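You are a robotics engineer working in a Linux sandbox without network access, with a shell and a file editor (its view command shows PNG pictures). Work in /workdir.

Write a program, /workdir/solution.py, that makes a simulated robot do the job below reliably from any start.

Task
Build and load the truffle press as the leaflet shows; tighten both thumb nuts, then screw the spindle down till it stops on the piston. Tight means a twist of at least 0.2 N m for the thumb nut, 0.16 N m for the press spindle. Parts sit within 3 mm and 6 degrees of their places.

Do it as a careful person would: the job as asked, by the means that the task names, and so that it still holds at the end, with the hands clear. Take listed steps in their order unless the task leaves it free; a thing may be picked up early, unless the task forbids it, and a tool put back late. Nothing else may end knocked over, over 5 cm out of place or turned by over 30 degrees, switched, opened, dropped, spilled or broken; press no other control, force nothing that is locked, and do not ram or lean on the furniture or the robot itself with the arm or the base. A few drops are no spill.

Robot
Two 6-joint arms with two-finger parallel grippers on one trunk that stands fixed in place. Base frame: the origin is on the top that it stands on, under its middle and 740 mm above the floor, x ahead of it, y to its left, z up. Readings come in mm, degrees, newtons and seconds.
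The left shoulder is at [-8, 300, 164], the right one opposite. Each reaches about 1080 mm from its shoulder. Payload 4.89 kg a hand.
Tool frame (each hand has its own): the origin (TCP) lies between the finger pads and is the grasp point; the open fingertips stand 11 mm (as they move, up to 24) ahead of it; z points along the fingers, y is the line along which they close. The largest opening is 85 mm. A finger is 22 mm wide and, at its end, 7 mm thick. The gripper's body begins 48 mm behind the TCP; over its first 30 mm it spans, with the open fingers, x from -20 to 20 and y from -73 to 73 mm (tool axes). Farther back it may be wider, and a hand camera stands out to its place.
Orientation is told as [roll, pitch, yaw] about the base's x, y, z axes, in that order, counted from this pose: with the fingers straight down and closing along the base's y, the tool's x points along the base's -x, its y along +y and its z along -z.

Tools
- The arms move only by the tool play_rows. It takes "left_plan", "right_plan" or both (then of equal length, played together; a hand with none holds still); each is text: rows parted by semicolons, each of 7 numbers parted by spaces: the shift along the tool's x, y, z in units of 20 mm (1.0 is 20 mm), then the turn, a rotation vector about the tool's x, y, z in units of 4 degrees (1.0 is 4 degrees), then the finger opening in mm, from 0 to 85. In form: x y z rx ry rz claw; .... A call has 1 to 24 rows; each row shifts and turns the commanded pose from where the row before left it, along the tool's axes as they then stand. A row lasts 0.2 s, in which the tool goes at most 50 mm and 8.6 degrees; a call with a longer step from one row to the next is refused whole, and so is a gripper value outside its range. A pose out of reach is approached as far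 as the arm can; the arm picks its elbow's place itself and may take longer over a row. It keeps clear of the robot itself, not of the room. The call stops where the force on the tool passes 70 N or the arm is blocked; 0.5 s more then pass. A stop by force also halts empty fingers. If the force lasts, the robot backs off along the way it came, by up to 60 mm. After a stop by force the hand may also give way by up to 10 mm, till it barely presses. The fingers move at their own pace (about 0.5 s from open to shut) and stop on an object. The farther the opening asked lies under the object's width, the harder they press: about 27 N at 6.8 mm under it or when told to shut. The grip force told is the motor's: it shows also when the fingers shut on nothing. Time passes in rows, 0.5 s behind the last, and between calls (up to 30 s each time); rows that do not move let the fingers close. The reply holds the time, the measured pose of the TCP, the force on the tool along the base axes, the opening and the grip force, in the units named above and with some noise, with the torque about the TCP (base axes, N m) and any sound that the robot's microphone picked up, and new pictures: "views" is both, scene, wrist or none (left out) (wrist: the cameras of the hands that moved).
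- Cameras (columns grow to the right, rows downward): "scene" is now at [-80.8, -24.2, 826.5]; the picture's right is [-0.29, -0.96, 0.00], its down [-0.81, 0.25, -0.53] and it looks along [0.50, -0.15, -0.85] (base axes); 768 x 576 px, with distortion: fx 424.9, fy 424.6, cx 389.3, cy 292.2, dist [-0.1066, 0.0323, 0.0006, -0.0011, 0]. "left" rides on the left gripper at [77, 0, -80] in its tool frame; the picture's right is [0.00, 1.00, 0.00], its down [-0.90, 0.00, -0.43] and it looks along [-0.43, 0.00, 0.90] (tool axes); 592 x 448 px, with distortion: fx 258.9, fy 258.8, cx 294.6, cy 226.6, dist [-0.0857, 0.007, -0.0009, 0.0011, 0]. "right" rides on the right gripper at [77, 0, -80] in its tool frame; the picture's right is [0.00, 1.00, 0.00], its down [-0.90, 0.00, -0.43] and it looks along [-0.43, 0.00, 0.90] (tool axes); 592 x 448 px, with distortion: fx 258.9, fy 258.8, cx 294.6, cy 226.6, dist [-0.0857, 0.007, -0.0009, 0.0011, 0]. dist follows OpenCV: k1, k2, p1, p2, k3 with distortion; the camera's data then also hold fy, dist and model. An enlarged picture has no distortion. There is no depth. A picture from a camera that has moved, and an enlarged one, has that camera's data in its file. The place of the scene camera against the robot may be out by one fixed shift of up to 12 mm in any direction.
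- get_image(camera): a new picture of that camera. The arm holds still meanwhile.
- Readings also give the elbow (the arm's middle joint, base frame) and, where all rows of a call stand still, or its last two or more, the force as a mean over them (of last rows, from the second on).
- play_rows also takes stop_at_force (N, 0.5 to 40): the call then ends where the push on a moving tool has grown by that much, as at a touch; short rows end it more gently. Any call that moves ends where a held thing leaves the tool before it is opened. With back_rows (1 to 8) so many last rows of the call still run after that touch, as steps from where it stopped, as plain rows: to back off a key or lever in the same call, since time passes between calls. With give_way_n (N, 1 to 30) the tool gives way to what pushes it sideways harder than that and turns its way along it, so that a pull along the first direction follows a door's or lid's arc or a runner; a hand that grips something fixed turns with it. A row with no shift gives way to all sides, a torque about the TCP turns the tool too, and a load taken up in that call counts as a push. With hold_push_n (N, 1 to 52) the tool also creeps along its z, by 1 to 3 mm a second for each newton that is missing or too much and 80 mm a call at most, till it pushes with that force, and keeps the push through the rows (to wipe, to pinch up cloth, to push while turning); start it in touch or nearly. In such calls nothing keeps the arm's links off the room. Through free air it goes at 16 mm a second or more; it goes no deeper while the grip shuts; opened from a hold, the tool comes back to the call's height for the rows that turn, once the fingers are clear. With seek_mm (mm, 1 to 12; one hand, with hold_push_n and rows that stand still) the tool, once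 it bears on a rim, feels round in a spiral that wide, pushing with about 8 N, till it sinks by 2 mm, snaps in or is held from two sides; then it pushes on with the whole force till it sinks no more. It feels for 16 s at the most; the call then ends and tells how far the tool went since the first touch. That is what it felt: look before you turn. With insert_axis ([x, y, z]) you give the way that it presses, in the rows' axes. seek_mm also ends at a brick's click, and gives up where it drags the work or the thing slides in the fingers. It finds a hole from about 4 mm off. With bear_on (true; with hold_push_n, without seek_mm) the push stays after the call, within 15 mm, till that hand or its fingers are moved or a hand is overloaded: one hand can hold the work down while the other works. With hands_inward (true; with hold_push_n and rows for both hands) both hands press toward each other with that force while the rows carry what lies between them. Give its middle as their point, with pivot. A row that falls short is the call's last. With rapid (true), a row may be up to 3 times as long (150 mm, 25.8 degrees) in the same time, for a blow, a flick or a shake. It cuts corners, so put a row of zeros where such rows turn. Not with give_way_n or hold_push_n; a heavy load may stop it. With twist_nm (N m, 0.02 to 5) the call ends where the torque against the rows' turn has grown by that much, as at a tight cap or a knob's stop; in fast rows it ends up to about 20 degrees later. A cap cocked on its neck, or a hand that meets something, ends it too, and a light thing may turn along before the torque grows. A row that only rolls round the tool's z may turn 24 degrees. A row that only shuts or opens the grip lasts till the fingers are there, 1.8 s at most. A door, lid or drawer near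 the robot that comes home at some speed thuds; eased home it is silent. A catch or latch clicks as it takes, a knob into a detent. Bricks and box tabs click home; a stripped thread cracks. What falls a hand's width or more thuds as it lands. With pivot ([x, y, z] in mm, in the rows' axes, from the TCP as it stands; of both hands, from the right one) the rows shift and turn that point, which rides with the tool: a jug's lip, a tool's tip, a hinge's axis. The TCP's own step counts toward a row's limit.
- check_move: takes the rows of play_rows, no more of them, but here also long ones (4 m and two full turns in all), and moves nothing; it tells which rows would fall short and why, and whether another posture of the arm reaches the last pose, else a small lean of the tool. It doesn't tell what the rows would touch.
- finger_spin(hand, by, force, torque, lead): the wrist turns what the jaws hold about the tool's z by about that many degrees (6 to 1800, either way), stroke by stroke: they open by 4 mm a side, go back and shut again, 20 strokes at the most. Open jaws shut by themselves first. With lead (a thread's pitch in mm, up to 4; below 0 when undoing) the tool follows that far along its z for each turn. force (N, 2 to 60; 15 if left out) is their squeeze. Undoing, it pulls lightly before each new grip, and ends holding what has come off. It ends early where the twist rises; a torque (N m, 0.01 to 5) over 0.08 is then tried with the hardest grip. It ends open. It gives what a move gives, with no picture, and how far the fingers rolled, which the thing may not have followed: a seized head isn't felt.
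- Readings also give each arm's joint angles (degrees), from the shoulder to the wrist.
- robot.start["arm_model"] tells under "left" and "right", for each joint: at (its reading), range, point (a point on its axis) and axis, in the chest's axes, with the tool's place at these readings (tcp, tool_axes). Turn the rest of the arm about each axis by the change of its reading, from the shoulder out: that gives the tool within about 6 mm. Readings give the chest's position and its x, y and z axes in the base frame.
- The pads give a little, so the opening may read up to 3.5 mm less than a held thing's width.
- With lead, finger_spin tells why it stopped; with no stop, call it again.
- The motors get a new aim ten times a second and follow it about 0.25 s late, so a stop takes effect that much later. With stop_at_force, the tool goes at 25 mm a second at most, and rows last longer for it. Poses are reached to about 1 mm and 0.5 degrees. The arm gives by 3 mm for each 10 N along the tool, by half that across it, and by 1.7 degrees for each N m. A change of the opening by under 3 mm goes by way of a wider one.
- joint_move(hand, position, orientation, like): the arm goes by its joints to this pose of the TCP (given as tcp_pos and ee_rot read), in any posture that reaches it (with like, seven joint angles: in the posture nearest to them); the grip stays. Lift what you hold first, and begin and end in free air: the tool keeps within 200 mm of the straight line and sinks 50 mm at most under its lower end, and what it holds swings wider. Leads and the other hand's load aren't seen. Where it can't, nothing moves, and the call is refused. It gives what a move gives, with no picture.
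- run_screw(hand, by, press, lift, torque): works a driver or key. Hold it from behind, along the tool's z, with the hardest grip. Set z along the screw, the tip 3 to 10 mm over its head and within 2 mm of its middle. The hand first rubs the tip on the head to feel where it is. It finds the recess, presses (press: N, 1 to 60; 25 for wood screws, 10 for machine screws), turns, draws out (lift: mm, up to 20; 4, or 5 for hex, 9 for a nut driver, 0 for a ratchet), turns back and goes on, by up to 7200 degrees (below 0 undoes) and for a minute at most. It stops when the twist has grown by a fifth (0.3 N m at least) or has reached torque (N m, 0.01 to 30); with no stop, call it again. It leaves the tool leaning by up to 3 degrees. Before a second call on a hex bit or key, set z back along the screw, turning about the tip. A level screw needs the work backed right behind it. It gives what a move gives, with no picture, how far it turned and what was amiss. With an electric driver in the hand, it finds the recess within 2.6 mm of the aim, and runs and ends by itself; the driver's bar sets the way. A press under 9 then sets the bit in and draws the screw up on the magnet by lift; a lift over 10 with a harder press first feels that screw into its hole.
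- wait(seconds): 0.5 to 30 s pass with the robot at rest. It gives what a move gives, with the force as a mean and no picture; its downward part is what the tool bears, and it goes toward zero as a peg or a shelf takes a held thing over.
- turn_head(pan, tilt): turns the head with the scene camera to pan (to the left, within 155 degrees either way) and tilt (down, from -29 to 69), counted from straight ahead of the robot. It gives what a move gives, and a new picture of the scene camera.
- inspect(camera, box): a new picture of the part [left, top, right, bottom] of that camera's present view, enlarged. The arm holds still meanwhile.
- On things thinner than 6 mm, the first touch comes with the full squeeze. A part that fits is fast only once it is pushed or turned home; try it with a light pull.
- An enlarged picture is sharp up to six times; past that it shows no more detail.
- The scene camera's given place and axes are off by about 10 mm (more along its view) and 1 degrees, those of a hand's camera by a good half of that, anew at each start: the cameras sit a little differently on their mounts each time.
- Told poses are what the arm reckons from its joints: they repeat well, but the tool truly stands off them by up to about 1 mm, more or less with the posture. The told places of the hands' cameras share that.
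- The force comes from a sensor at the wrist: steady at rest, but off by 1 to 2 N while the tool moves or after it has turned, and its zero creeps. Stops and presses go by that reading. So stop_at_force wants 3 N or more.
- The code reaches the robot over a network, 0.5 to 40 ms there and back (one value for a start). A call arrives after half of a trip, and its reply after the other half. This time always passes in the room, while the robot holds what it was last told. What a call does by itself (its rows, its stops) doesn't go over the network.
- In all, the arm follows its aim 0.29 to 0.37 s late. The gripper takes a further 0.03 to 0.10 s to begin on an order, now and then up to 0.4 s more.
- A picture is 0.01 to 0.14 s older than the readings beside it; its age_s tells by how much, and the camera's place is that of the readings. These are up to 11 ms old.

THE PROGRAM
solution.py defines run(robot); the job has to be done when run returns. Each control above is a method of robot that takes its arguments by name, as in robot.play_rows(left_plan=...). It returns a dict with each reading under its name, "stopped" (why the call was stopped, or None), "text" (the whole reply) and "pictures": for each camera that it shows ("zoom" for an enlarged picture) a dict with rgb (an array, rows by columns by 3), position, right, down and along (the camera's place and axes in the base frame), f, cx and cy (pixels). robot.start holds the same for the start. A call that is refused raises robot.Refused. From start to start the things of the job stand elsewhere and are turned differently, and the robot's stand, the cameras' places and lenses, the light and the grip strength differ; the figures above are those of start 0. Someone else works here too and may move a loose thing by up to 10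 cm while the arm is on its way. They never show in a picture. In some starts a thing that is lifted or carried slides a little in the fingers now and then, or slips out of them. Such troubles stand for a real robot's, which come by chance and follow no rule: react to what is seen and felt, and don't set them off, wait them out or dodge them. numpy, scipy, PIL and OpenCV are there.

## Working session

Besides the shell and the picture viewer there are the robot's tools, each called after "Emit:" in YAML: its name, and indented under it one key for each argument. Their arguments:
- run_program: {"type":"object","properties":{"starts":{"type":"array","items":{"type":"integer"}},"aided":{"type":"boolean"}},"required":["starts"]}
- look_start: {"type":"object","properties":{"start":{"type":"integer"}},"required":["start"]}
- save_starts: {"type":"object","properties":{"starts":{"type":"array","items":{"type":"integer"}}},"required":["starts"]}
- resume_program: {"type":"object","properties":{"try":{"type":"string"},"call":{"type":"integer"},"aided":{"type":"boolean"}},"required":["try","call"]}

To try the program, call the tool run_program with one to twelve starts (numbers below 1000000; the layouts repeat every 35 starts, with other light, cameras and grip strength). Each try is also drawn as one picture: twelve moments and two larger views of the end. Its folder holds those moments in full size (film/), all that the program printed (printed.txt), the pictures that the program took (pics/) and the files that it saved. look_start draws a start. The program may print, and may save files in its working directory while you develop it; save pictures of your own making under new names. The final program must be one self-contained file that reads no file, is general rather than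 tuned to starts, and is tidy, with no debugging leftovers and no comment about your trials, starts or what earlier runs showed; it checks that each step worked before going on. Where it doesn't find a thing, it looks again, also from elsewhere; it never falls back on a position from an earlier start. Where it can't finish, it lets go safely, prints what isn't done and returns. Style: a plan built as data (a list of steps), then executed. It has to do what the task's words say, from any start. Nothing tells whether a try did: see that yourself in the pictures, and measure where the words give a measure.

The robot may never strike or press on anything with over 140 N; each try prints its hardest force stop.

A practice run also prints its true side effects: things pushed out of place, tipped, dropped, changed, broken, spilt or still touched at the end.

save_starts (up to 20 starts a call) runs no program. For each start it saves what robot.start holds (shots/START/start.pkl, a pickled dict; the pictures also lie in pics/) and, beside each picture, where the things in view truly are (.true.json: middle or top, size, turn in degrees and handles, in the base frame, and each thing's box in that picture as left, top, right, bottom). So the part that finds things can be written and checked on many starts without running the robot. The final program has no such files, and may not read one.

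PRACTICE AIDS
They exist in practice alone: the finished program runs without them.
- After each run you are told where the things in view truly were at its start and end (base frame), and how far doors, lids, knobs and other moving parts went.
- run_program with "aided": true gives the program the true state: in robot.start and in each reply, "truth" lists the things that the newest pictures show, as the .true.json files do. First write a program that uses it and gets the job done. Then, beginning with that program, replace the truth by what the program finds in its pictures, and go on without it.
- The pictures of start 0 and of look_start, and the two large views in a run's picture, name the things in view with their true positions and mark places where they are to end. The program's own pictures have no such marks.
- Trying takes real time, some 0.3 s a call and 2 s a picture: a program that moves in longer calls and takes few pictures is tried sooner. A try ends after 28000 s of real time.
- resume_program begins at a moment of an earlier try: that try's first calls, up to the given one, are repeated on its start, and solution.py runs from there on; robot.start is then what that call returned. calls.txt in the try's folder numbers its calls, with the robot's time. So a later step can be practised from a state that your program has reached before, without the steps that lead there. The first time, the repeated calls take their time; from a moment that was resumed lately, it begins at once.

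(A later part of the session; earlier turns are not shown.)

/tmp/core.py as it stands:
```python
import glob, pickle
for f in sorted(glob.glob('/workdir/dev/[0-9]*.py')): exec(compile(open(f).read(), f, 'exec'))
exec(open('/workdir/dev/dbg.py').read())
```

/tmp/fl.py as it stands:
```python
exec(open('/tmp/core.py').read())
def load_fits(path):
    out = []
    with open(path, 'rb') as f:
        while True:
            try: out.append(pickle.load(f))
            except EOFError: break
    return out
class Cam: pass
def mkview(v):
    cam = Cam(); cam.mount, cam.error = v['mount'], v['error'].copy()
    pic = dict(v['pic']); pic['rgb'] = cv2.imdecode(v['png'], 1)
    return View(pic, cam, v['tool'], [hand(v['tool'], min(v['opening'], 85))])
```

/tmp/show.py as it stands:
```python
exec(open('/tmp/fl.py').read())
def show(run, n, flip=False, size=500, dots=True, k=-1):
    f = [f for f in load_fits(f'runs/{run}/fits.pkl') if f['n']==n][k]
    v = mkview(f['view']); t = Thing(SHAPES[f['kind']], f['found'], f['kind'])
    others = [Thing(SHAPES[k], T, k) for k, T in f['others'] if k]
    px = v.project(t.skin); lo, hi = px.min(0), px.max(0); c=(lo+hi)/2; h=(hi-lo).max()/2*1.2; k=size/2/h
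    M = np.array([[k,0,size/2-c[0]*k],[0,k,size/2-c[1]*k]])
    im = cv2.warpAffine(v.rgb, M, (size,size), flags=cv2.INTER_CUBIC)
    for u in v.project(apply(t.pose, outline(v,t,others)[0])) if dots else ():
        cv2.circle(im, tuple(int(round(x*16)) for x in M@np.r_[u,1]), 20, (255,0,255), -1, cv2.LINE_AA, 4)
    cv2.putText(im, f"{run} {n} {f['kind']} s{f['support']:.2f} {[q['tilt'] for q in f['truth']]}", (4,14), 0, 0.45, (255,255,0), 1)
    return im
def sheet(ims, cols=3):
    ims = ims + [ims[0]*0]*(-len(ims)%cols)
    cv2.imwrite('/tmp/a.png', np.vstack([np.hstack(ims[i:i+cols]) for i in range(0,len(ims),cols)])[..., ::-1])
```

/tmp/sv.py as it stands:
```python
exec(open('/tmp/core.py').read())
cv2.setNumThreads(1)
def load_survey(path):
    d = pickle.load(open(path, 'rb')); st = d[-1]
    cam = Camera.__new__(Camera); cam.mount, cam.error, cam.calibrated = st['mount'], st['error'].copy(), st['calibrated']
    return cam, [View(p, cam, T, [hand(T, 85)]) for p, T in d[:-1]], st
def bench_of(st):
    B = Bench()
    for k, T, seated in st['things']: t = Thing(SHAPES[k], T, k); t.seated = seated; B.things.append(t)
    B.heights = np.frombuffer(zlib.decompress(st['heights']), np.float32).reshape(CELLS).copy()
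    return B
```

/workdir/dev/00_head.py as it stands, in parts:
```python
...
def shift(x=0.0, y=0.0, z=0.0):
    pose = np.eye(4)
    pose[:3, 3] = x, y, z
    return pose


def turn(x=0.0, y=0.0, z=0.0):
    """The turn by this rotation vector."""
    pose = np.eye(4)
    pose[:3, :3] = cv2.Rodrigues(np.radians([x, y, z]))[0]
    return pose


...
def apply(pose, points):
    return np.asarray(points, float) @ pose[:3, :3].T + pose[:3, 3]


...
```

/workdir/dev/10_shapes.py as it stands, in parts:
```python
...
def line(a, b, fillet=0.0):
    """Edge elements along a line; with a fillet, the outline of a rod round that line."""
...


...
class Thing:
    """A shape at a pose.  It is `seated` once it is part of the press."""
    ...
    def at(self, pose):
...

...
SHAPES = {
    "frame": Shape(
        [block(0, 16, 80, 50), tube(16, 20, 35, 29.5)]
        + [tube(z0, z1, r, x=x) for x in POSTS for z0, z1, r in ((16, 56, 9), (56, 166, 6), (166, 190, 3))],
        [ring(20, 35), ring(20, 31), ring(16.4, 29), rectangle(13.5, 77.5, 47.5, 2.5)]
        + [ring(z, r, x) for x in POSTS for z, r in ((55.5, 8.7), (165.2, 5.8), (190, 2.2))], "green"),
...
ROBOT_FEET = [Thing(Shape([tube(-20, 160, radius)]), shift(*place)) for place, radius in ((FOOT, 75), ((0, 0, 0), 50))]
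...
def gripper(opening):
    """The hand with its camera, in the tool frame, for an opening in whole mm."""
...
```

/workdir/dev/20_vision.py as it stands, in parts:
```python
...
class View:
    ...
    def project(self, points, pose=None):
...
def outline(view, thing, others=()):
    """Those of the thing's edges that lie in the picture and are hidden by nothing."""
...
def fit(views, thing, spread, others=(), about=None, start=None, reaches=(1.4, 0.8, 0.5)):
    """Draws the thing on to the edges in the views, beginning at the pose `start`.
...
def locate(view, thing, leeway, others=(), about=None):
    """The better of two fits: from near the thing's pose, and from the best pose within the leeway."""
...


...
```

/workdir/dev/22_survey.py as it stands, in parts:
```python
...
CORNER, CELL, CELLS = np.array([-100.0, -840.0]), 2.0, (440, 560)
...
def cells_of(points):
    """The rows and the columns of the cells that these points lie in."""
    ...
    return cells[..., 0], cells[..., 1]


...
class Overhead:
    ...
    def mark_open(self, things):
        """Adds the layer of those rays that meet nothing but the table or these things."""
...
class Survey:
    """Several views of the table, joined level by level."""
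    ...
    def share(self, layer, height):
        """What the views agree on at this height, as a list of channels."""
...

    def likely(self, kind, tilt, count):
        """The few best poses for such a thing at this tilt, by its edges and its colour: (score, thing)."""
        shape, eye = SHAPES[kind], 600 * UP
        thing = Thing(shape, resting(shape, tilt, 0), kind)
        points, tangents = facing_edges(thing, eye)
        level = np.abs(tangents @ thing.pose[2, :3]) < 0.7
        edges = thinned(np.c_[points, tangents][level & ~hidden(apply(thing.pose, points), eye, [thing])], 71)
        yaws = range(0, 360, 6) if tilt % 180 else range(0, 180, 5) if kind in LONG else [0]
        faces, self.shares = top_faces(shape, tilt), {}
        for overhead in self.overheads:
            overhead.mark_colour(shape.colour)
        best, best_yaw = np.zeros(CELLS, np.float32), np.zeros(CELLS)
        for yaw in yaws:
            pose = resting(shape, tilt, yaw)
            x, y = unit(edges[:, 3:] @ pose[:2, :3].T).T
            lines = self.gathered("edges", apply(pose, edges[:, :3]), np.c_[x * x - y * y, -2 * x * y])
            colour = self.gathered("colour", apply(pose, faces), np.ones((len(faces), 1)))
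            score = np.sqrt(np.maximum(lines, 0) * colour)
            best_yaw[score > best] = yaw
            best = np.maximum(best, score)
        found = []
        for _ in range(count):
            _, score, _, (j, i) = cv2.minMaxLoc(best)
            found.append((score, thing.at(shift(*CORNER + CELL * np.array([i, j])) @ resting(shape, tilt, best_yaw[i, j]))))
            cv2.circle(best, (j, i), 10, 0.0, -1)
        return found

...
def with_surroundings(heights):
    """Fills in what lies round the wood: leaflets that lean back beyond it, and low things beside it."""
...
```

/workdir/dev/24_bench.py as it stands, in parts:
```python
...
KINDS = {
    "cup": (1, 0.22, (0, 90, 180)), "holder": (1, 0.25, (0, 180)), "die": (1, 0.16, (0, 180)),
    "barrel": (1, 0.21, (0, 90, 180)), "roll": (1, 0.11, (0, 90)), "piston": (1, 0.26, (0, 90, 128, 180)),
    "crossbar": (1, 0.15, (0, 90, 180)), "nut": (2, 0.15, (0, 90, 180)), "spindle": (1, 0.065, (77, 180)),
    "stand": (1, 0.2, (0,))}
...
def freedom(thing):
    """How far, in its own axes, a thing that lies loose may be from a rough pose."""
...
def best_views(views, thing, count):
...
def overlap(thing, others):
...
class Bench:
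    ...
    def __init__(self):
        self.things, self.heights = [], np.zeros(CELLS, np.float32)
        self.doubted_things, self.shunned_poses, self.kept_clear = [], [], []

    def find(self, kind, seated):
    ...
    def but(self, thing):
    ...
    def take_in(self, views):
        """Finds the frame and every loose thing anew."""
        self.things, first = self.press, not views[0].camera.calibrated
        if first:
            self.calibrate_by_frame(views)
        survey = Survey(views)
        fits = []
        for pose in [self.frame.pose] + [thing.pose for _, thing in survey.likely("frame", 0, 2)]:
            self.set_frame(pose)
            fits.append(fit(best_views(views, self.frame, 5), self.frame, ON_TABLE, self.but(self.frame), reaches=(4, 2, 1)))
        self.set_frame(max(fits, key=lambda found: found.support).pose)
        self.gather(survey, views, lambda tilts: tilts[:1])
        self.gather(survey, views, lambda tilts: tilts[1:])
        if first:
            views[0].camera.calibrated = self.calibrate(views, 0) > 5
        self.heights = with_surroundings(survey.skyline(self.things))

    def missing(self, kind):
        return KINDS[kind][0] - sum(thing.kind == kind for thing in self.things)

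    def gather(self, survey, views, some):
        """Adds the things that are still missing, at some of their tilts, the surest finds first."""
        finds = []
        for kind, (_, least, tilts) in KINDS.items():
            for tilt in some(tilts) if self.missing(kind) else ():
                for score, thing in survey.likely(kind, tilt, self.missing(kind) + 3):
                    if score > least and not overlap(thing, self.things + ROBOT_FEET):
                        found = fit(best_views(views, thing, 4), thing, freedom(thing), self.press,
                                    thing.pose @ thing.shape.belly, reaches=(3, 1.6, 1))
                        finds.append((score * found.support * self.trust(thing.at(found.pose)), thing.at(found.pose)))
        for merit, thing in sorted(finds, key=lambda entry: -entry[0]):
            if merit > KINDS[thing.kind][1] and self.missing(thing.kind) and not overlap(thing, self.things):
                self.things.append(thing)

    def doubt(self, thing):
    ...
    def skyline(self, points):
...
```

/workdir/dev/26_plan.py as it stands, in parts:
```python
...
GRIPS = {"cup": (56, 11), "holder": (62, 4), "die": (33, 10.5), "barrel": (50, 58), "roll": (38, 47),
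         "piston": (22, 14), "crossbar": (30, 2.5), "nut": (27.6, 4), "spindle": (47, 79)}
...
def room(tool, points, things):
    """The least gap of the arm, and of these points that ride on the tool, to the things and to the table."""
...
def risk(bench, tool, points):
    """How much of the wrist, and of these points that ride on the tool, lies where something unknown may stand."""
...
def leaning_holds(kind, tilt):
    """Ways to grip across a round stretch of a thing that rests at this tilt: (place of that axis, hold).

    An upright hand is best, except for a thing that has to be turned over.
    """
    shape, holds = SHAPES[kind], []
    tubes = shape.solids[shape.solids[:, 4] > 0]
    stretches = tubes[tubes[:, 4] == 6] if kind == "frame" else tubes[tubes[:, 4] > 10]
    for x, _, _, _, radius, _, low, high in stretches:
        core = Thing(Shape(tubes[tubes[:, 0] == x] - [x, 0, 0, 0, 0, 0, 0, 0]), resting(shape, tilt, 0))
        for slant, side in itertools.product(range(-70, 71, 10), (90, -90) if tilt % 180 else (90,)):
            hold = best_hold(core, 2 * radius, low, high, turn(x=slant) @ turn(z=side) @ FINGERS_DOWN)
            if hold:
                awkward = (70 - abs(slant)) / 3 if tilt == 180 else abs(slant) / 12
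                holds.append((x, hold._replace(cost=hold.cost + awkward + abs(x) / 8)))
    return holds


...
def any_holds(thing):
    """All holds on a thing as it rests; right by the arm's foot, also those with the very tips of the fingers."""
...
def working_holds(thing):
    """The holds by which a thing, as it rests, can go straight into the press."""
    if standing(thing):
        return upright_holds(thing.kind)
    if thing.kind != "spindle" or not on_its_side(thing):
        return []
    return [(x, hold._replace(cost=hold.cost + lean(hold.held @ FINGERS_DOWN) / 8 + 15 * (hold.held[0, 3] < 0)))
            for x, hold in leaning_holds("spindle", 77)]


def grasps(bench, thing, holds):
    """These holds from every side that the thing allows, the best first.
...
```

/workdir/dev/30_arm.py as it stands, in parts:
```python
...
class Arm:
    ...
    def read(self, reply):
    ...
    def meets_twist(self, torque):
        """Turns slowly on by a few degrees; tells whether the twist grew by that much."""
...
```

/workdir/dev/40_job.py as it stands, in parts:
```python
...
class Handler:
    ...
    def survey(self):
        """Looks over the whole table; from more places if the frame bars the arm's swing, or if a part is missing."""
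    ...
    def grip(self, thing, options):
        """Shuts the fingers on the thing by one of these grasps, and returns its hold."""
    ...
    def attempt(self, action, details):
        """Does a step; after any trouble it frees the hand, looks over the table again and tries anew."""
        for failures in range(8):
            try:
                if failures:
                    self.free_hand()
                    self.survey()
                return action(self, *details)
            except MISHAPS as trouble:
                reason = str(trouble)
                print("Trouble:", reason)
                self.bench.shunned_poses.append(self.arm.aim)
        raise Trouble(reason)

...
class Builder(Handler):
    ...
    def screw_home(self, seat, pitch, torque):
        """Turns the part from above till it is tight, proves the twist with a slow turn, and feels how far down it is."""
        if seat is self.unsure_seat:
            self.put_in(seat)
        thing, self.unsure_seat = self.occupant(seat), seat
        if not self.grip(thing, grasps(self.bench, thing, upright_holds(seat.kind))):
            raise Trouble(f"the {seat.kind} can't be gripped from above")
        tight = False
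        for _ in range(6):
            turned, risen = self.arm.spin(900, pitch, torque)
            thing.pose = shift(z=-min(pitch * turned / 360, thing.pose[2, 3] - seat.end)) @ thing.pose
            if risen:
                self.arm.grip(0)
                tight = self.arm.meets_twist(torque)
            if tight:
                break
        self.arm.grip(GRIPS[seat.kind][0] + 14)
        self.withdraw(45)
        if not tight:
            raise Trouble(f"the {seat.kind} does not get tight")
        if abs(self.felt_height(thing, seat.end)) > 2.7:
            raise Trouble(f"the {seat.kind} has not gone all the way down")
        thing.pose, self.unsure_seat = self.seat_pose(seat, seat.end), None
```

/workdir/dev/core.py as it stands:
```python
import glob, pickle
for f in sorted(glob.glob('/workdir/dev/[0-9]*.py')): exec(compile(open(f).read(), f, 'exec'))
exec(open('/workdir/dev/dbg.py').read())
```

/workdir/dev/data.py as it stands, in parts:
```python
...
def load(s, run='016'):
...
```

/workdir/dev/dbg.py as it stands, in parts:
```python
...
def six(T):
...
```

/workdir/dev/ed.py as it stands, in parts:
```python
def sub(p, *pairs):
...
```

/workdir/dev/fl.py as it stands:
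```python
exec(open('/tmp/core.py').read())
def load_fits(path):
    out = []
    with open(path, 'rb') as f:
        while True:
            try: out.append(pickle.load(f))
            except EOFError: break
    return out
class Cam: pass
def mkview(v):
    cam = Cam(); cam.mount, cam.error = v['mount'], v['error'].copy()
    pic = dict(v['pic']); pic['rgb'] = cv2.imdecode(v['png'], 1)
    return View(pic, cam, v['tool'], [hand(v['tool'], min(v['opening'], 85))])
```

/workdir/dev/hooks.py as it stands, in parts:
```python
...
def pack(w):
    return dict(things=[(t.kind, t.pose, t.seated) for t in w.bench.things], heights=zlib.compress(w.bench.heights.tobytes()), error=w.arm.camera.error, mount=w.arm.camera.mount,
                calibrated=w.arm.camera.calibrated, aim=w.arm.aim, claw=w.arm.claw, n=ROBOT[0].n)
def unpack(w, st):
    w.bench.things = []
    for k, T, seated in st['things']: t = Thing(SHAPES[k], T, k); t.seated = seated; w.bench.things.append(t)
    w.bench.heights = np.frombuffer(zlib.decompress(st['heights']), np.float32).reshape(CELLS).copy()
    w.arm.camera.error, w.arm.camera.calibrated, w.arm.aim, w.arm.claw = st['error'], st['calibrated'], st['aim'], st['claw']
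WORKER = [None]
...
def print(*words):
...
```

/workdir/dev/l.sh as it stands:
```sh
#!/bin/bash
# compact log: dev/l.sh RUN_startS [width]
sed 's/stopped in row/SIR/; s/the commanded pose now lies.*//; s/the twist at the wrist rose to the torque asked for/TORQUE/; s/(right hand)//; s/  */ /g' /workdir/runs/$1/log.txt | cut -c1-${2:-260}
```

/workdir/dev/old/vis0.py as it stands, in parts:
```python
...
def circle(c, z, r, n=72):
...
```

```bash
cd /workdir; for r in 034_start74 034_start89 034_start36 034_start48; do echo $r; dev/l.sh $r 330 | grep 'finger_sp\|twist_nm' | sed 's/\[[-0-9. ]*\] \[[-0-9. ]*\] F\[[-0-9. ]*\]//; s/{[^}]*}//' | cut -c1-150; done
```

```text
034_start74
 [233] 575.2 play_r24   M[0.02 0.08 -0.02] o27.3 g20.3 SIR 18 : the torque grew by the amount asked; the commanded pose is now the measured one
 [275] 810.2 play_r24   M[-0.01 0.11 -0.05] o27.3 g20.4 SIR 5 : the torque grew by the amount asked; the commanded pose is now the measured one
 [323] 1016.7 play_r24   M[0.01 0.0 -0.12] o47.1 g20.4 SIR 5 : the torque grew by the amount asked; the commanded pose is now the measured one
034_start89
 [347] 722.6 play_r24   M[0.06 -0.02 0.38] o27.1 g41.3 
 [350] 743.9 play_r24   M[0.03 -0.06 -0.11] o27.1 g42.0 SIR 24 : the torque grew by the amount asked; the commanded pose is now the measured one
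 [409] 985.6 play_r24   M[-0.13 0.07 0.11] o27.1 g41.6 SIR 16 : the torque grew by the amount asked; the commanded pose is now the measured one
 [451] 1174.4 play_r24   M[0.02 0.05 -0.14] o46.1 g41.6 SIR 4 : the torque grew by the amount asked; the commanded pose is now the measured one
034_start36
 [333] 726.3 play_r24   M[-0.05 -0.19 0.0] o27.3 g36.8 SIR 15 : the torque grew by the amount asked; the commanded pose is now the measured one
 [375] 931.0 play_r24   M[0.18 -0.09 -0.1] o27.3 g37.1 SIR 10 : the torque grew by the amount asked; the commanded pose is now the measured one
 [418] 1124.1 play_r24   M[-0.07 -0.06 -0.09] o47.5 g36.8 SIR 5 : the torque grew by the amount asked; the commanded pose is now the measured one
034_start48
 [280] 636.9 play_r24   M[-0.08 -0.17 0.05] o26.8 g31.8 SIR 13 : the torque grew by the amount asked; the commanded pose is now the measured one
 [371] 942.1 play_r24   M[-0.06 -0.01 0.0] o27.3 g31.5 SIR 5 : the torque grew by the amount asked; the commanded pose is now the measured one
 [462] 1243.3 play_r24   M[0.01 0.0 -0.14] o47.3 g31.6 SIR 4 : the torque grew by the amount asked; the commanded pose is now the measured one
```

```bash
cd /workdir; dev/l.sh 034_start50 400 | sed -n '217,234p;268,286p;305,324p' | grep -v 'FIT\|get_image\|inspect' | sed 's/F\[[-0-9. ]*\]//; s/{[^}]*}//' | cut -c1-330
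```

```text
 [264] 454.2 play_r1 [316.2 -345.2 287.6] [-0.3 0.6 -7.9]  M[0.09 -0.07 -0.01] o37.8 g0.1 
 [265] 456.0 play_r6 [316.4 -344.2 287.3] [0.0 0.0 -7.9]  M[0.16 -0.02 -0.03] o49.6 g0.1 
 [269] 457.7 play_r4 [316.4 -343.7 234.1] [0.0 0.1 -7.9]  M[0.12 -0.08 0.01] o49.6 g0.1 
 [270] 459.7 play_r7  [316.8 -343.8 212.1] [0.0 0.1 -7.9]  M[0.0 0.03 -0.01] o49.6 g0.0 
 [271] 460.9 play_r2 [316.8 -344.2 212.3] [-0.2 0.0 -7.9]  M[-0.08 0.1 -0.01] o27.5 g22.0 
 [272] 521.1 finger1  [316.2 -344.4 209.4] [-0.1 -0.2 -7.6]  M[-0.04 -0.02 -0.02] o41.6 g0.0 fingers rolled: 900.0 | strokes: 7
 [273] 581.9 finger1  [315.1 -344.3 206.2] [0.7 -0.7 -8.5]  M[-0.03 -0.05 -0.01] o41.3 g0.0 fingers rolled: 900.0 | strokes: 7
 [274] 616.8 finger1  [314.3 -343.9 205.0] [0.7 0.1 -39.8]  M[0.26 0.02 0.01] o41.3 g0.1 fingers rolled: 365.0 | strokes: 5 | stopped: TORQUE
 [275] 618.0 play_r2 [314.2 -343.9 205.1] [0.6 0.1 -39.8]  M[0.23 0.09 -0.07] o27.2 g22.0 
 [276] 619.4 play_r24  [314.2 -343.8 205.1] [0.5 0.1 -40.2]  M[0.02 -0.08 -0.05] o27.2 g21.2 SIR 4 : the torque grew by the amount asked; the commanded pose is now the measured one
 [277] 620.6 play_r2 [314.2 -343.8 205.0] [0.5 0.1 -40.2]  M[-0.01 -0.01 0.03] o41.3 g0.0 
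 [278] 622.6 play_r7 [313.8 -343.6 249.9] [0.5 0.1 -40.2]  M[-0.02 -0.07 0.01] o41.3 g0.1 
 [280] 628.3 play_r23 [316.5 -343.8 244.5] [-0.2 -0.1 102.1]  M[-0.76 -0.04 -0.05] o22.4 g0.2 
 [282] 629.5 play_r2 [316.5 -343.8 244.5] [-0.2 -0.1 102.1]  M[-0.73 -0.1 -0.05] o0.0 g16.0 
 [283] 632.6 play_r15  [316.8 -343.7 219.8] [-0.1 -0.1 102.1]  M[0.03 -0.08 0.0] o0.0 g16.0 SIR 13 : TOUCH; 
 [284] 634.4 play_r6 [316.2 -343.5 249.6] [-0.2 -0.1 102.1]  M[0.04 -0.09 -0.03] o0.0 g16.5 
== [284] t=634.4 Done: first thumb nut tight
 [324] 703.8 play_r1 [419.7 -339.1 287.2] [-1.2 0.7 12.2]  M[0.01 -0.09 0.01] o37.8 g0.1 
 [325] 705.8 play_r7 [419.1 -338.1 287.3] [-0.4 0.0 3.0]  M[0.12 -0.08 0.01] o49.6 g0.0 
 [329] 707.5 play_r4 [420.1 -338.4 233.9] [0.1 -0.2 3.0]  M[0.09 -0.09 0.03] o49.6 g0.0 
 [330] 709.5 play_r7  [420.0 -338.5 212.2] [0.1 -0.2 3.0]  M[0.01 0.02 0.0] o49.6 g0.0 
 [331] 710.9 play_r2 [420.4 -339.3 212.6] [0.0 -0.1 3.0]  M[0.02 -0.09 0.01] o28.2 g21.7 
 [332] 770.7 finger1  [419.8 -339.5 210.4] [0.2 -0.7 2.3]  M[0.02 0.03 -0.01] o41.9 g0.1 fingers rolled: 900.0 | strokes: 7
 [333] 830.9 finger1  [419.2 -340.1 208.3] [1.1 -0.7 1.9]  M[0.11 -0.09 -0.03] o41.9 g0.1 fingers rolled: 900.0 | strokes: 7
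 [334] 865.6 finger1  [419.2 -339.9 207.6] [1.1 -0.3 -24.7]  M[0.29 -0.01 0.0] o41.9 g0.1 fingers rolled: 364.0 | strokes: 5 | stopped: TORQUE
 [335] 866.8 play_r2 [419.2 -339.9 207.8] [1.0 -0.3 -24.7]  M[0.1 0.0 0.04] o27.5 g22.1 
 [336] 875.8 play_r24  [419.1 -339.8 207.6] [1.2 -0.2 -30.4]  M[0.13 -0.08 0.13] o28.2 g21.7 
 [337] 942.1 finger1  [420.9 -341.1 207.5] [0.5 0.3 -57.1]  M[0.21 -0.02 0.03] o42.2 g0.0 fingers rolled: 617.0 | strokes: 8
 [338] 970.6 finger1  [420.0 -340.7 207.3] [0.3 0.1 -61.5]  M[0.16 -0.11 0.05] o41.6 g0.0 fingers rolled: 219.0 | strokes: 4 | stopped: TORQUE
 [339] 971.8 play_r2 [420.0 -340.7 207.4] [0.3 0.1 -61.4]  M[0.15 0.05 0.08] o27.2 g22.0 
 [340] 980.4 play_r24  [419.9 -340.3 207.3] [0.1 0.0 -67.1]  M[0.1 0.17 0.24] o27.5 g21.6 
 [341] 1062.4 finger1  [420.9 -340.6 204.9] [0.1 0.9 -96.8]  M[0.23 0.04 0.0] o42.2 g0.1 fingers rolled: 652.0 | strokes: 11
 [342] 1063.4 play_r2 [420.9 -340.6 204.9] [0.1 0.9 -96.8]  M[0.3 -0.01 0.0] o42.2 g0.1 
 [343] 1065.4 play_r7 [420.3 -340.5 250.2] [0.1 0.9 -96.8]  M[0.26 0.01 0.01] o42.2 g0.0 
== [343] t=1065.4 Trouble: the nut does not get tight
 [386] 1131.5 play_r15  [420.7 -340.1 219.6] [0.1 0.1 102.2]  M[-0.04 -0.08 0.0] o0.0 g11.9 SIR 13 : TOUCH; 
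 [387] 1133.3 play_r6 [420.3 -339.8 249.9] [0.1 0.1 102.2]  M[-0.1 -0.14 -0.02] o0.0 g16.3 
 [389] 1134.7 play_r1 [420.3 -340.0 285.2] [0.0 0.2 102.2]  M[-0.14 -0.03 -0.02] o0.0 g16.2 
 [390] 1138.9 play_r18 [420.3 -339.9 284.7] [0.1 -0.1 1.9]  M[0.55 0.06 0.03] o49.6 g0.0 
 [394] 1140.6 play_r4 [419.8 -340.3 231.2] [0.1 -0.1 1.9]  M[0.38 0.01 0.05] o49.3 g0.2 
 [395] 1142.6 play_r7  [419.5 -340.1 209.6] [0.1 -0.1 1.9]  M[0.05 -0.04 -0.01] o49.3 g0.0 
 [396] 1144.4 play_r2 [419.7 -340.6 209.8] [0.0 -0.1 1.7]  M[-0.16 -0.08 -0.03] o27.5 g21.7 
 [397] 1207.6 finger1  [420.8 -340.1 209.6] [-0.1 -0.6 -65.1]  M[0.44 0.06 0.03] o41.6 g0.2 fingers rolled: 629.0 | strokes: 7
 [398] 1272.0 finger1  [421.5 -341.5 209.2] [-0.3 -0.7 -36.3]  M[0.34 0.04 0.03] o41.6 g0.1 fingers rolled: 327.0 | strokes: 9
 [399] 1333.4 finger1  [421.2 -341.4 208.4] [-0.7 -0.6 19.5]  M[-0.04 0.01 0.0] o41.6 g0.0 fingers rolled: 303.0 | strokes: 9 | stopped: TORQUE
 [400] 1334.6 play_r2 [421.2 -341.4 208.5] [-0.7 -0.6 19.6]  M[-0.18 -0.09 0.1] o27.2 g21.8 
 [401] 1336.4 play_r24  [421.2 -341.4 208.5] [-0.6 -0.6 19.2]  M[-0.23 0.14 0.07] o27.2 g21.8 SIR 5 : the torque grew by the amount asked; the commanded pose is now the measured one
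 [402] 1337.6 play_r2 [421.2 -341.4 208.4] [-0.6 -0.6 19.2]  M[0.0 0.1 -0.02] o41.6 g0.0 
 [403] 1339.6 play_r7 [420.6 -341.1 253.5] [-0.6 -0.6 19.2]  M[0.03 -0.01 -0.02] o41.6 g0.0 
 [405] 1344.6 play_r18 [420.1 -340.7 243.9] [-0.2 0.0 122.2]  M[-0.63 0.15 -0.05] o21.8 g0.0 
 [407] 1345.8 play_r2 [420.1 -340.7 243.9] [-0.1 0.0 122.2]  M[-0.61 0.1 -0.05] o0.0 g17.3 
 [408] 1348.7 play_r14  [420.4 -340.0 219.7] [-0.1 0.0 122.2]  M[0.08 -0.1 0.01] o0.0 g18.3 SIR 12 : TOUCH; 
 [409] 1350.5 play_r6 [420.2 -339.9 250.0] [-0.1 0.0 122.2]  M[0.12 -0.12 0.02] o0.0 g17.5 
== [409] t=1350.5 Done: second thumb nut tight
```

```bash
cd /workdir; mkdir -p dev/old/c9; cp dev/[0-9]*.py dev/old/c9/; cat dev/ed.py; cat > /tmp/ed1.py <<'E'
exec(open('/workdir/dev/ed.py').read())
sub('26_plan.py',
('''    stretches = tubes[tubes[:, 4] == 6] if kind == "frame" else tubes[tubes[:, 4] > 10]
''','''    rods, drums = tubes[:, 4] == 6, tubes[:, 4] > 10
    stretches = tubes[rods if kind == "frame" else drums | rods & (tilt < 180)]
'''),
('''            for x, hold in leaning_holds("spindle", 77)]''','''            for x, hold in leaning_holds("spindle", 77) if hold.width > 20]'''))
E
python3 /tmp/ed1.py; cat > /tmp/t83.py <<'E'
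exec(open('/tmp/sv.py').read())
B = bench_of(pickle.load(open('runs/034_start50/state409.pkl','rb')))
sp = B.find('spindle', False)[0]
for x,h in any_holds(sp):
    if h.width<20: print(np.round(h.cost,1), six(inverse(h.held)), end=' | ')
print()
for pose in (sp.pose, shift(557.9,-373.6,11.9+8)@turn(z=-96.5)@turn(x=87.8)):
    sp.pose = pose; print(six(pose), sp.middle)
    for g in grasps(B, sp, any_holds(sp))[:8]: print(f'{g.cost:.1f}', g.hold.width, g.opening, six(g.tool), room(g.tool, gripper(round(g.opening)).skin, B.but(sp)), risk(B, g.tool, gripper(round(g.opening)).skin))
E
python3 /tmp/t83.py
```

```text
def sub(p, *pairs):
    p='/workdir/dev/'+p; s=open(p).read()
    for a,b in pairs:
        assert s.count(a)==1, (p,a,s.count(a)); s=s.replace(a,b)
    open(p,'w').write(s)
7.8 [ -0.    13.92  40.27   0.   -33.    90.  ] | 5.9 [ -0.     9.94  37.07   0.   -43.    90.  ] | 5.0 [ -0.     9.63  48.78   0.   -53.    90.  ] | 5.0 [  0.     9.63  48.78   0.    53.   -90.  ] | 4.2 [ -0.    10.83  48.44   0.   -63.    90.  ] | 4.2 [  0.    10.83  48.44   0.    63.   -90.  ] | 3.5 [ -0.    11.    51.46  -0.   -73.    90.  ] | 3.5 [  0.    11.    51.46   0.    73.   -90.  ] | 2.7 [ -0.    11.63  48.68   0.   -83.    90.  ] | 2.7 [  0.    11.63  48.68   0.    83.   -90.  ] | 1.8 [  -0.     11.46   46.61 -180.    -87.    -90.  ] | 1.8 [  0.    11.46  46.61 180.    87.    90.  ] | 0.9 [  -0.     11.24   40.65 -180.    -77.    -90.  ] | 0.9 [  0.    11.24  40.65 180.    77.    90.  ] | 1.8 [  -0.     10.82   51.46 -180.    -67.    -90.  ] | 1.8 [  0.    10.82  51.46 180.    67.    90.  ] | 2.7 [ -0.    12.33  46.39 180.   -57.   -90.  ] | 2.7 [  0.    12.33  46.39 180.    57.    90.  ] | 3.8 [   0.     12.97   42.62 -180.    -47.    -90.  ] | 3.8 [ -0.    12.97  42.62 180.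    47.    90.  ] | 5.3 [   0.     14.4    35.17 -180.    -37.    -90.  ] | 5.3 [ -0.    14.4   35.17 180.    37.    90.  ] | 8.0 [   0.     15.97   18.88 -180.    -27.    -90.  ] | 8.0 [ -0.    15.97  18.88 180.    27.    90.  ] | 
[ 547.34 -372.56   -0.02   73.52    0.08  -95.68] [ 502.   -368.2    13.46]
16.9 12.0 34.0 [ 506.09 -368.49   24.2   179.91  -13.48  174.34] 8.096294742801243 0.19481864502144416
20.5 12.0 23.0 [ 506.09 -368.49   24.2   179.91  -13.48  174.34] 8.096294742801243 0.46148531168811086
[ 557.9 -373.6   19.9   87.8   -0.   -96.5] [ 510.73 -368.36   21.72]
10.0 12.0 34.0 [ 507.23 -367.83   32.87  180.    -19.2   173.5 ] 18.605276048394497 3.47031762870192
13.0 12.0 23.0 [ 507.23 -367.83   32.87  180.    -19.2   173.5 ] 18.605276048394497 3.47031762870192
```

```bash
cd /workdir; cat > /tmp/ed2.py <<'E'
exec(open('/workdir/dev/ed.py').read())
sub('22_survey.py',
('''    def likely(self, kind, tilt, count):
        """The few best poses for such a thing at this tilt, by its edges and its colour: (score, thing)."""
''','''    def on_the_table(self, things):
        """1 for the cells that have the table's wood or these things round them; less for the others."""
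        for overhead in self.overheads:
            overhead.mark_open(things)
        return np.minimum(cv2.blur(self.share("open", 0)[0], (61, 61)) / 0.3, 1)

    def likely(self, kind, tilt, count, prospects=1.0):
        """The few best poses for such a thing at this tilt, by its edges and its colour: (score, thing)."""
'''),
('''            score = np.sqrt(np.maximum(lines, 0) * colour)
''','''            score = np.sqrt(np.maximum(lines, 0) * colour) * prospects
'''))
sub('24_bench.py',
('''        self.things, self.heights = [], np.zeros(CELLS, np.float32)
''','''        self.things, self.heights, self.foreign = [], np.zeros(CELLS, np.float32), np.zeros(CELLS, bool)
'''),
('''        self.heights = with_surroundings(survey.skyline(self.things))

''','''        self.heights = with_surroundings(survey.skyline(self.things))
        if not self.foreign.any() and not any(map(self.missing, GRIPS)):
            self.note_foreign()

    def note_foreign(self):
        """Notes where big things stand that are no part of the job, so that they are not taken for a lost part."""
        disc = cv2.getStructuringElement(cv2.MORPH_ELLIPSE, (31, 31))
        big = cv2.morphologyEx(np.uint8(self.heights > 15), cv2.MORPH_OPEN, disc)
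        for part in self.loose_parts:
            cv2.circle(big, np.int32(cells_of(part.middle)[::-1]).tolist(), 25, 0, -1)
        self.foreign = ndimage.binary_erosion(big, iterations=6)

'''),
('''        finds = []
        for kind, (_, least, tilts) in KINDS.items():
''','''        finds, prospects = [], survey.on_the_table(self.press) * np.float32(1 - 0.65 * self.foreign)
        for kind, (_, least, tilts) in KINDS.items():
'''),
('''survey.likely(kind, tilt, self.missing(kind) + 3):''','''survey.likely(kind, tilt, self.missing(kind) + 3, prospects):'''))
sub('40_job.py',
('''            if risen:
                self.arm.grip(0)
                tight = self.arm.meets_twist(torque)
''','''            if risen or turned < 850:
                self.arm.grip(0)
                tight = self.arm.meets_twist(0.8 * torque)
'''))
E
python3 /tmp/ed2.py
sed -i 's/calibrated=w.arm.camera.calibrated, aim/foreign=zlib.compress(w.bench.foreign.tobytes()), calibrated=w.arm.camera.calibrated, aim/' dev/hooks.py
python3 - <<'E'
p='/workdir/dev/hooks.py'; s=open(p).read()
s=s.replace("    w.arm.camera.error, w.arm.camera.calibrated,", "    if 'foreign' in st: w.bench.foreign = np.frombuffer(zlib.decompress(st['foreign']), bool).reshape(CELLS).copy()\n    w.arm.camera.error, w.arm.camera.calibrated,")
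open(p,'w').write(s)
E
cat > /tmp/t84.py <<'E'
exec(open('/tmp/sv.py').read())
import sys
run, first, later, kind, tilts = sys.argv[1:6]
B0 = bench_of(pickle.load(open(f'runs/{run}/state{first}.pkl','rb'))); B0.note_foreign()
cam, views, st = load_survey(f'runs/{run}/survey{later}.pkl'); B = bench_of(st); B.things = B.press
S = Survey(views); on = S.on_the_table(B.press); pr = on*np.float32(1-0.65*B0.foreign)
cv2.imwrite('/tmp/a.png', np.hstack([np.uint8(255*on), np.uint8(255*pr)])[::-1, ::-1])
for tilt in map(int, tilts.split(',')):
    for score, th in S.likely(kind, tilt, 5, pr):
        f = fit(best_views(views, th, 4), th, freedom(th), B.press, th.pose @ th.shape.belly, reaches=(3, 1.6, 1))
        print(tilt, np.round(th.middle), f'{score:.2f} x {f.support:.2f} = {score*f.support:.3f}', overlap(th, B.things+ROBOT_FEET))
E
python3 /tmp/t84.py 034_start50 034 505 spindle 77,180;  python3 /tmp/t84.py 034_start88 034 592 nut 0,90,180
```

```text
77 [ 502. -368.   17.] 0.27 x 0.35 = 0.092 False
77 [  16. -358.   17.] 0.24 x 0.18 = 0.043 True
77 [ 116. -378.   17.] 0.21 x 0.18 = 0.039 True
77 [  42. -348.   17.] 0.19 x 0.16 = 0.030 True
77 [ 436. -362.   17.] 0.18 x 0.29 = 0.053 True
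180 [278.  -2.  48.] 0.21 x 0.31 = 0.066 False
180 [ 470. -364.   48.] 0.21 x 0.26 = 0.053 True
180 [214. 106.  48.] 0.19 x 0.27 = 0.051 False
180 [46.  6. 48.] 0.16 x 0.14 = 0.022 True
180 [ 122. -398.   48.] 0.15 x 0.14 = 0.021 True
0 [438.  36.   8.] 0.21 x 0.22 = 0.046 False
0 [ 206. -432.    8.] 0.20 x 0.32 = 0.064 False
0 [ 454. -418.    8.] 0.16 x 0.24 = 0.039 False
0 [ 618. -688.    8.] 0.15 x 0.18 = 0.028 False
0 [ 584. -694.    8.] 0.15 x 0.19 = 0.028 False
90 [ 212. -432.   14.] 0.35 x 0.38 = 0.134 False
90 [430.  32.  14.] 0.30 x 0.40 = 0.119 False
90 [ 586. -684.   14.] 0.29 x 0.29 = 0.085 False
90 [ 610. -690.   14.] 0.29 x 0.25 = 0.072 False
90 [ 438. -418.   14.] 0.24 x 0.35 = 0.085 False
180 [440.  38.   8.] 0.21 x 0.24 = 0.050 False
180 [ 208. -432.    8.] 0.20 x 0.32 = 0.066 False
180 [ 458. -430.    8.] 0.15 x 0.20 = 0.030 False
180 [ 622. -690.    8.] 0.15 x 0.16 = 0.024 False
180 [ 590. -698.    8.] 0.14 x 0.21 = 0.031 False
```

View /tmp/a.png

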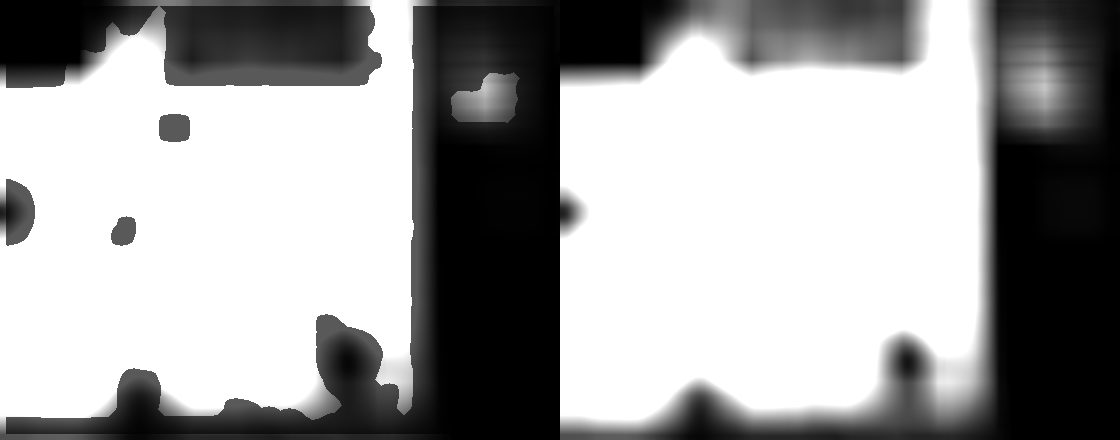

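```bash
cd /workdir; cat > /tmp/ed3.py <<'E'
exec(open('/workdir/dev/ed.py').read())
sub('24_bench.py',
('''        """Notes where big things stand that are no part of the job, so that they are not taken for a lost part."""
        disc = cv2.getStructuringElement(cv2.MORPH_ELLIPSE, (31, 31))
        big = cv2.morphologyEx(np.uint8(self.heights > 15), cv2.MORPH_OPEN, disc)
        for part in self.loose_parts:
            cv2.circle(big, np.int32(cells_of(part.middle)[::-1]).tolist(), 25, 0, -1)
        self.foreign = ndimage.binary_erosion(big, iterations=6)
''','''        """Notes where things stand that are no part of the job, so that none is taken for a lost part later."""
        taken = cv2.erode(cv2.dilate(np.uint8(self.heights > 25), np.ones((13, 13))), np.ones((17, 17)))
        for part in self.loose_parts:
            cv2.circle(taken, np.int32(cells_of(part.middle)[::-1]).tolist(), 22, 0, -1)
        self.foreign = taken > 0
'''),
('''        self.gather(survey, views, lambda tilts: tilts[:1])
        self.gather(survey, views, lambda tilts: tilts[1:])
''','''        self.gather(survey, views, lost=False)
        self.gather(survey, views, lost=True)
'''),
('''    def gather(self, survey, views, some):
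        """Adds the things that are still missing, at some of their tilts, the surest finds first."""
        finds, prospects = [], survey.on_the_table(self.press) * np.float32(1 - 0.65 * self.foreign)
        for kind, (_, least, tilts) in KINDS.items():
            for tilt in some(tilts) if self.missing(kind) else ():
''','''    def gather(self, survey, views, lost):
        """Adds the things that are still missing, the surest finds first.

        Lost things are sought at any tilt and on weaker signs, but hardly among the foreign things.
        """
        finds, prospects = [], survey.on_the_table(self.press) * np.float32(1 - (0.7 if lost else 0.3) * self.foreign)
        for kind, (_, least, tilts) in KINDS.items():
            for tilt in tilts[:None if lost else 1] if self.missing(kind) else ():
'''),
('''            if merit > KINDS[thing.kind][1] and self.missing(thing.kind) and not overlap(thing, self.things):
                self.things.append(thing)
''','''            sure = merit > KINDS[thing.kind][1] * (0.75 if lost else 1)
            if sure and self.missing(thing.kind) and not overlap(thing, self.things):
                self.things.append(thing)
'''))
E
python3 /tmp/ed3.py; sed -i 's/1-0.65\*B0/1-0.7*B0/' /tmp/t84.py
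python3 /tmp/t84.py 034_start88 034 592 nut 90;  cp /tmp/a.png /tmp/b.png; python3 /tmp/t84.py 034_start50 034 505 spindle 180; python3 -c "
import cv2, numpy as np
a,b=cv2.imread('/tmp/a.png'),cv2.imread('/tmp/b.png'); cv2.imwrite('/tmp/a.png', np.hstack([a[:,:560],b[:,:560]]))"
```

```text
90 [ 212. -432.   14.] 0.35 x 0.38 = 0.134 False
90 [430.  32.  14.] 0.30 x 0.40 = 0.119 False
90 [ 438. -418.   14.] 0.24 x 0.35 = 0.085 False
90 [436.  12.  14.] 0.22 x 0.26 = 0.059 False
90 [ 440. -438.   14.] 0.22 x 0.33 = 0.074 False
180 [ 470. -364.   48.] 0.21 x 0.26 = 0.053 True
180 [ -12. -336.   48.] 0.15 x 0.11 = 0.017 False
180 [48.  6. 48.] 0.14 x 0.12 = 0.017 True
180 [ 378. -342.   48.] 0.14 x 0.00 = 0.000 True
180 [ -30. -292.   48.] 0.13 x 0.12 = 0.015 False
```

View /tmp/a.png

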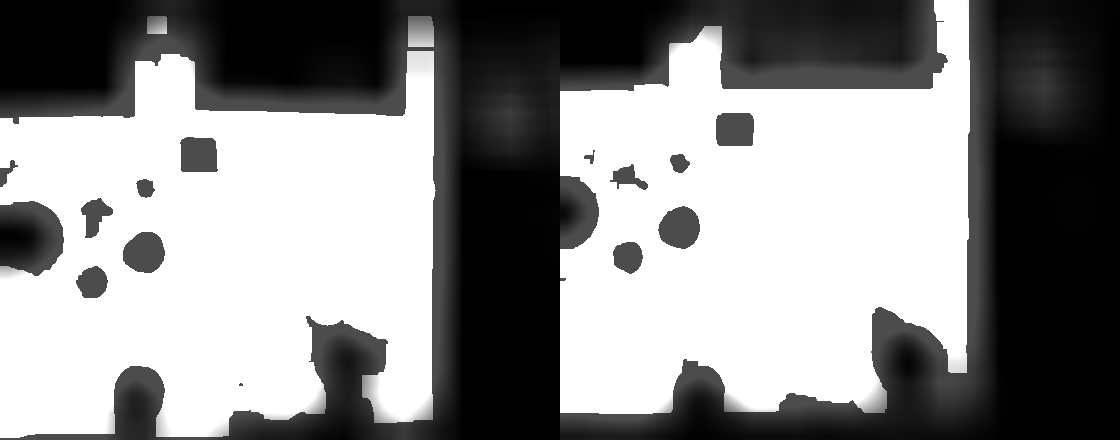

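```bash
cd /workdir; cat > /tmp/ed4.py <<'E'
exec(open('/workdir/dev/ed.py').read())
sub('24_bench.py',
('''        taken = cv2.erode(cv2.dilate(np.uint8(self.heights > 25), np.ones((13, 13))), np.ones((17, 17)))
''','''        taken = cv2.erode(cv2.dilate(np.uint8(self.heights > 25), np.ones((13, 13))), np.ones((5, 5)))
'''))
sub('40_job.py', ('for failures in range(8):','for failures in range(10):'))
E
python3 /tmp/ed4.py; python3 /tmp/t84.py 034_start88 034 592 nut 90; cat /tmp/t15.py; grep -n '==' runs/034_start88/log.txt | cut -c1-120 | head -22 | tail -8
```

```text
90 [ 212. -432.   14.] 0.35 x 0.38 = 0.134 False
90 [ 438. -418.   14.] 0.24 x 0.35 = 0.085 False
90 [ 440. -438.   14.] 0.22 x 0.33 = 0.074 False
90 [420.  28.  14.] 0.21 x 0.22 = 0.046 False
90 [ 460. -444.   14.] 0.21 x 0.21 = 0.043 False
exec(open('/tmp/data.py').read())
cv2.setNumThreads(1)
ref = pickle.load(open('/tmp/cal.pkl','rb'))
import sys
for s in STARTS[int(sys.argv[1])::2]:
    cam, views, tr = views_of(s)
    t0 = time.time()
    B = Bench(); B.take_in(views)
    o = ''
    for t in B.things:
        d = min([length(t.middle - q['centre']) for q in tr if q['name'] == TRUE[t.kind]] + [99]); o += f"{t.kind[:3]} {d:.1f}" + (f" t{lean(t.pose):.0f}" if lean(t.pose) > 1 else '') + ', '
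    print(s, '%.0fs' % (time.time() - t0), cam.error - ref[s][0], len(B.things), o)
    pickle.dump(([(t.kind, t.pose, t.seated) for t in B.things], B.heights), open(f'/tmp/bench{s}.pkl', 'wb'))
274:== [402] t=709.1 Trouble: what the hand held has slipped out
306:== [456] t=789.2 Done: first thumb nut on its stud
330:== [484] t=1079.0 Done: first thumb nut tight
342:== [499] t=1116.2 Trouble: what the hand held has slipped out
360:== [538] t=1187.8 Trouble: the nut is not where it should be
387:== [597] t=1311.3 Trouble: the nut is not where it should be
417:== [661] t=1432.7 Trouble: the nut is not to be seen
447:== [724] t=1548.3 Trouble: the nut is not to be seen
```

```bash
cd /workdir; grep -h 'FIT.* nut .*true tilt \(8.\|9.\)' runs/03*/log.txt | sed 's/d\[[^]]*\]//' | cut -c1-170 | head -20; sed -n '343,360p' runs/034_start88/log.txt | grep 'SURVEY\|FIT' | cut -c1-260;  sed -n '361,387p' runs/034_start88/log.txt | grep 'SURVEY\|FIT' | cut -c1-260
```

```text
   FIT[793] nut s0.48  at [ 367.39 -373.62   15.49   98.46    0.55   -1.63] err [-0.85 -3.53  0.31] true tilt 90 yaw 0.0
   FIT[538] nut s0.31  at [ 541.2  -650.11   17.09  103.17    0.2    86.26] err [ 342.97 -219.62    1.27] true tilt 90 yaw -121.0
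   SURVEY[533] 10 views 12s cam [ 2.8  -0.58  6.55 -0.15  0.45 -0.75] frame [ 515 -210   95]; stand [ 460 -425   20]; spindle [ 522 -485   16] t77; nut [ 547 -645   14] t86
   FIT[538] nut s0.31 d[-5.26  3.15  2.07 17.02 -2.81  0.  ] at [ 541.2  -650.11   17.09  103.17    0.2    86.26] err [ 342.97 -219.62    1.27] true tilt 90 yaw -121.0
   SURVEY[573] 10 views 12s cam [ 2.8  -0.58  6.55 -0.15  0.45 -0.75] frame [ 514 -211   95]; stand [ 461 -425   20]; spindle [ 522 -485   15] t76
   SURVEY[592] 16 views 17s cam [ 2.8  -0.58  6.55 -0.15  0.45 -0.75] frame [ 514 -211   95]; stand [ 461 -425   20]; spindle [ 524 -486   16] t78; nut [ 585 -644   13] t82
   FIT[597] nut s0.33 d[-0.66 -2.15  8.42 -8.93  0.59 -0.  ] at [ 584.01 -643.74   10.44   72.64    0.16  -89.03] err [  50.38 -382.88 -175.17] true tilt 0 yaw -145.0
```

```bash
cd /workdir; grep -l 'FIT\[793\] nut' runs/03*/log.txt; cat > /tmp/t85.py <<'E'
exec(open('/tmp/show.py').read())
exec(open('/tmp/sv.py').read().split('\n',1)[1])
import glob
run=[d.split('/')[1] for d in glob.glob('runs/03*/log.txt') if 'FIT[793] nut' in open(d).read()][0]
f=[f for f in load_fits(f'runs/{run}/fits.pkl') if f['n']==793][0]
N=SHAPES['nut']; old=N.contours
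cam, views, st = load_survey('runs/034_start88/survey592.pkl'); B = bench_of(st); B.things = B.press
S = Survey(views); pr=S.on_the_table(B.press)
ims=[]
for name,c in (('old',old),('new',np.vstack([N.edges,N.underside,line((0,0,6.3),(0,0,13.7),13.6)])),('new2',np.vstack([N.edges,N.underside,line((0,0,6.3),(0,0,13.7),13.6),line((0,0,1),(0,0,4),8)]))):
    N.contours=c
    v=mkview(f['view']); r=locate(v, Thing(N,f['pose'],'nut'), f['leeway'], [], f['about']); t=Thing(N,r.pose,'nut')
    print(name, r.support, six(r.pose), t.middle-f['truth'][0]['centre'], t.middle-f['truth'][-1]['centre'])
    px = v.project(t.skin); lo, hi = px.min(0), px.max(0); cc=(lo+hi)/2; h=(hi-lo).max()/2*1.2; size=400; k=size/2/h
    M = np.array([[k,0,size/2-cc[0]*k],[0,k,size/2-cc[1]*k]]); im = cv2.warpAffine(v.rgb, M, (size,size), flags=cv2.INTER_CUBIC)
    for u in v.project(apply(t.pose, outline(v,t)[0])): cv2.circle(im, tuple(int(round(x*16)) for x in M@np.r_[u,1]), 20, (255,0,255), -1, cv2.LINE_AA, 4)
    ims.append(im)
    for score, th in S.likely('nut', 90, 3, pr):
        g = fit(best_views(views, th, 4), th, freedom(th), B.press, th.pose @ th.shape.belly, reaches=(3, 1.6, 1))
        print('   ', np.round(th.at(g.pose).middle), f'{score:.2f} x {g.support:.2f} = {score*g.support:.3f}', six(g.pose)[3:])
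sheet(ims)
E
python3 /tmp/t85.py
```

```text
runs/033_start38/log.txt
old 0.48042407631874084 [ 367.39 -373.62   15.49   98.46    0.55   -1.63] [-0.85 -3.53  0.31] [-125.85   56.47    0.31]
    [ 210. -433.   16.] 0.35 x 0.38 = 0.134 [  88.63    0.04 -116.79]
    [431.  32.  14.] 0.30 x 0.40 = 0.119 [82.05 -0.12 88.26]
    [ 585. -684.   13.] 0.29 x 0.29 = 0.085 [ 82.13  -0.1  -91.48]
new 0.7138192057609558 [ 367.27 -366.09   14.2    88.35   -0.13    0.14] [-0.71  3.91  0.43] [-125.71   63.91    0.43]
    [ 206. -431.   13.] 0.34 x 0.57 = 0.193 [91.44 -0.05 57.6 ]
    [ 584. -684.   15.] 0.29 x 0.31 = 0.090 [ 82.76  -0.14 -92.22]
    [ 628. -682.   12.] 0.27 x 0.27 = 0.075 [ 90.61  -0.01 -87.86]
new2 0.7138192057609558 [ 367.27 -366.09   14.2    88.35   -0.13    0.14] [-0.71  3.91  0.43] [-125.71   63.91    0.43]
    [ 206. -431.   13.] 0.34 x 0.57 = 0.193 [91.44 -0.05 57.6 ]
    [ 584. -684.   15.] 0.29 x 0.31 = 0.090 [ 82.76  -0.14 -92.22]
    [ 628. -682.   12.] 0.27 x 0.27 = 0.075 [ 90.61  -0.01 -87.86]
```

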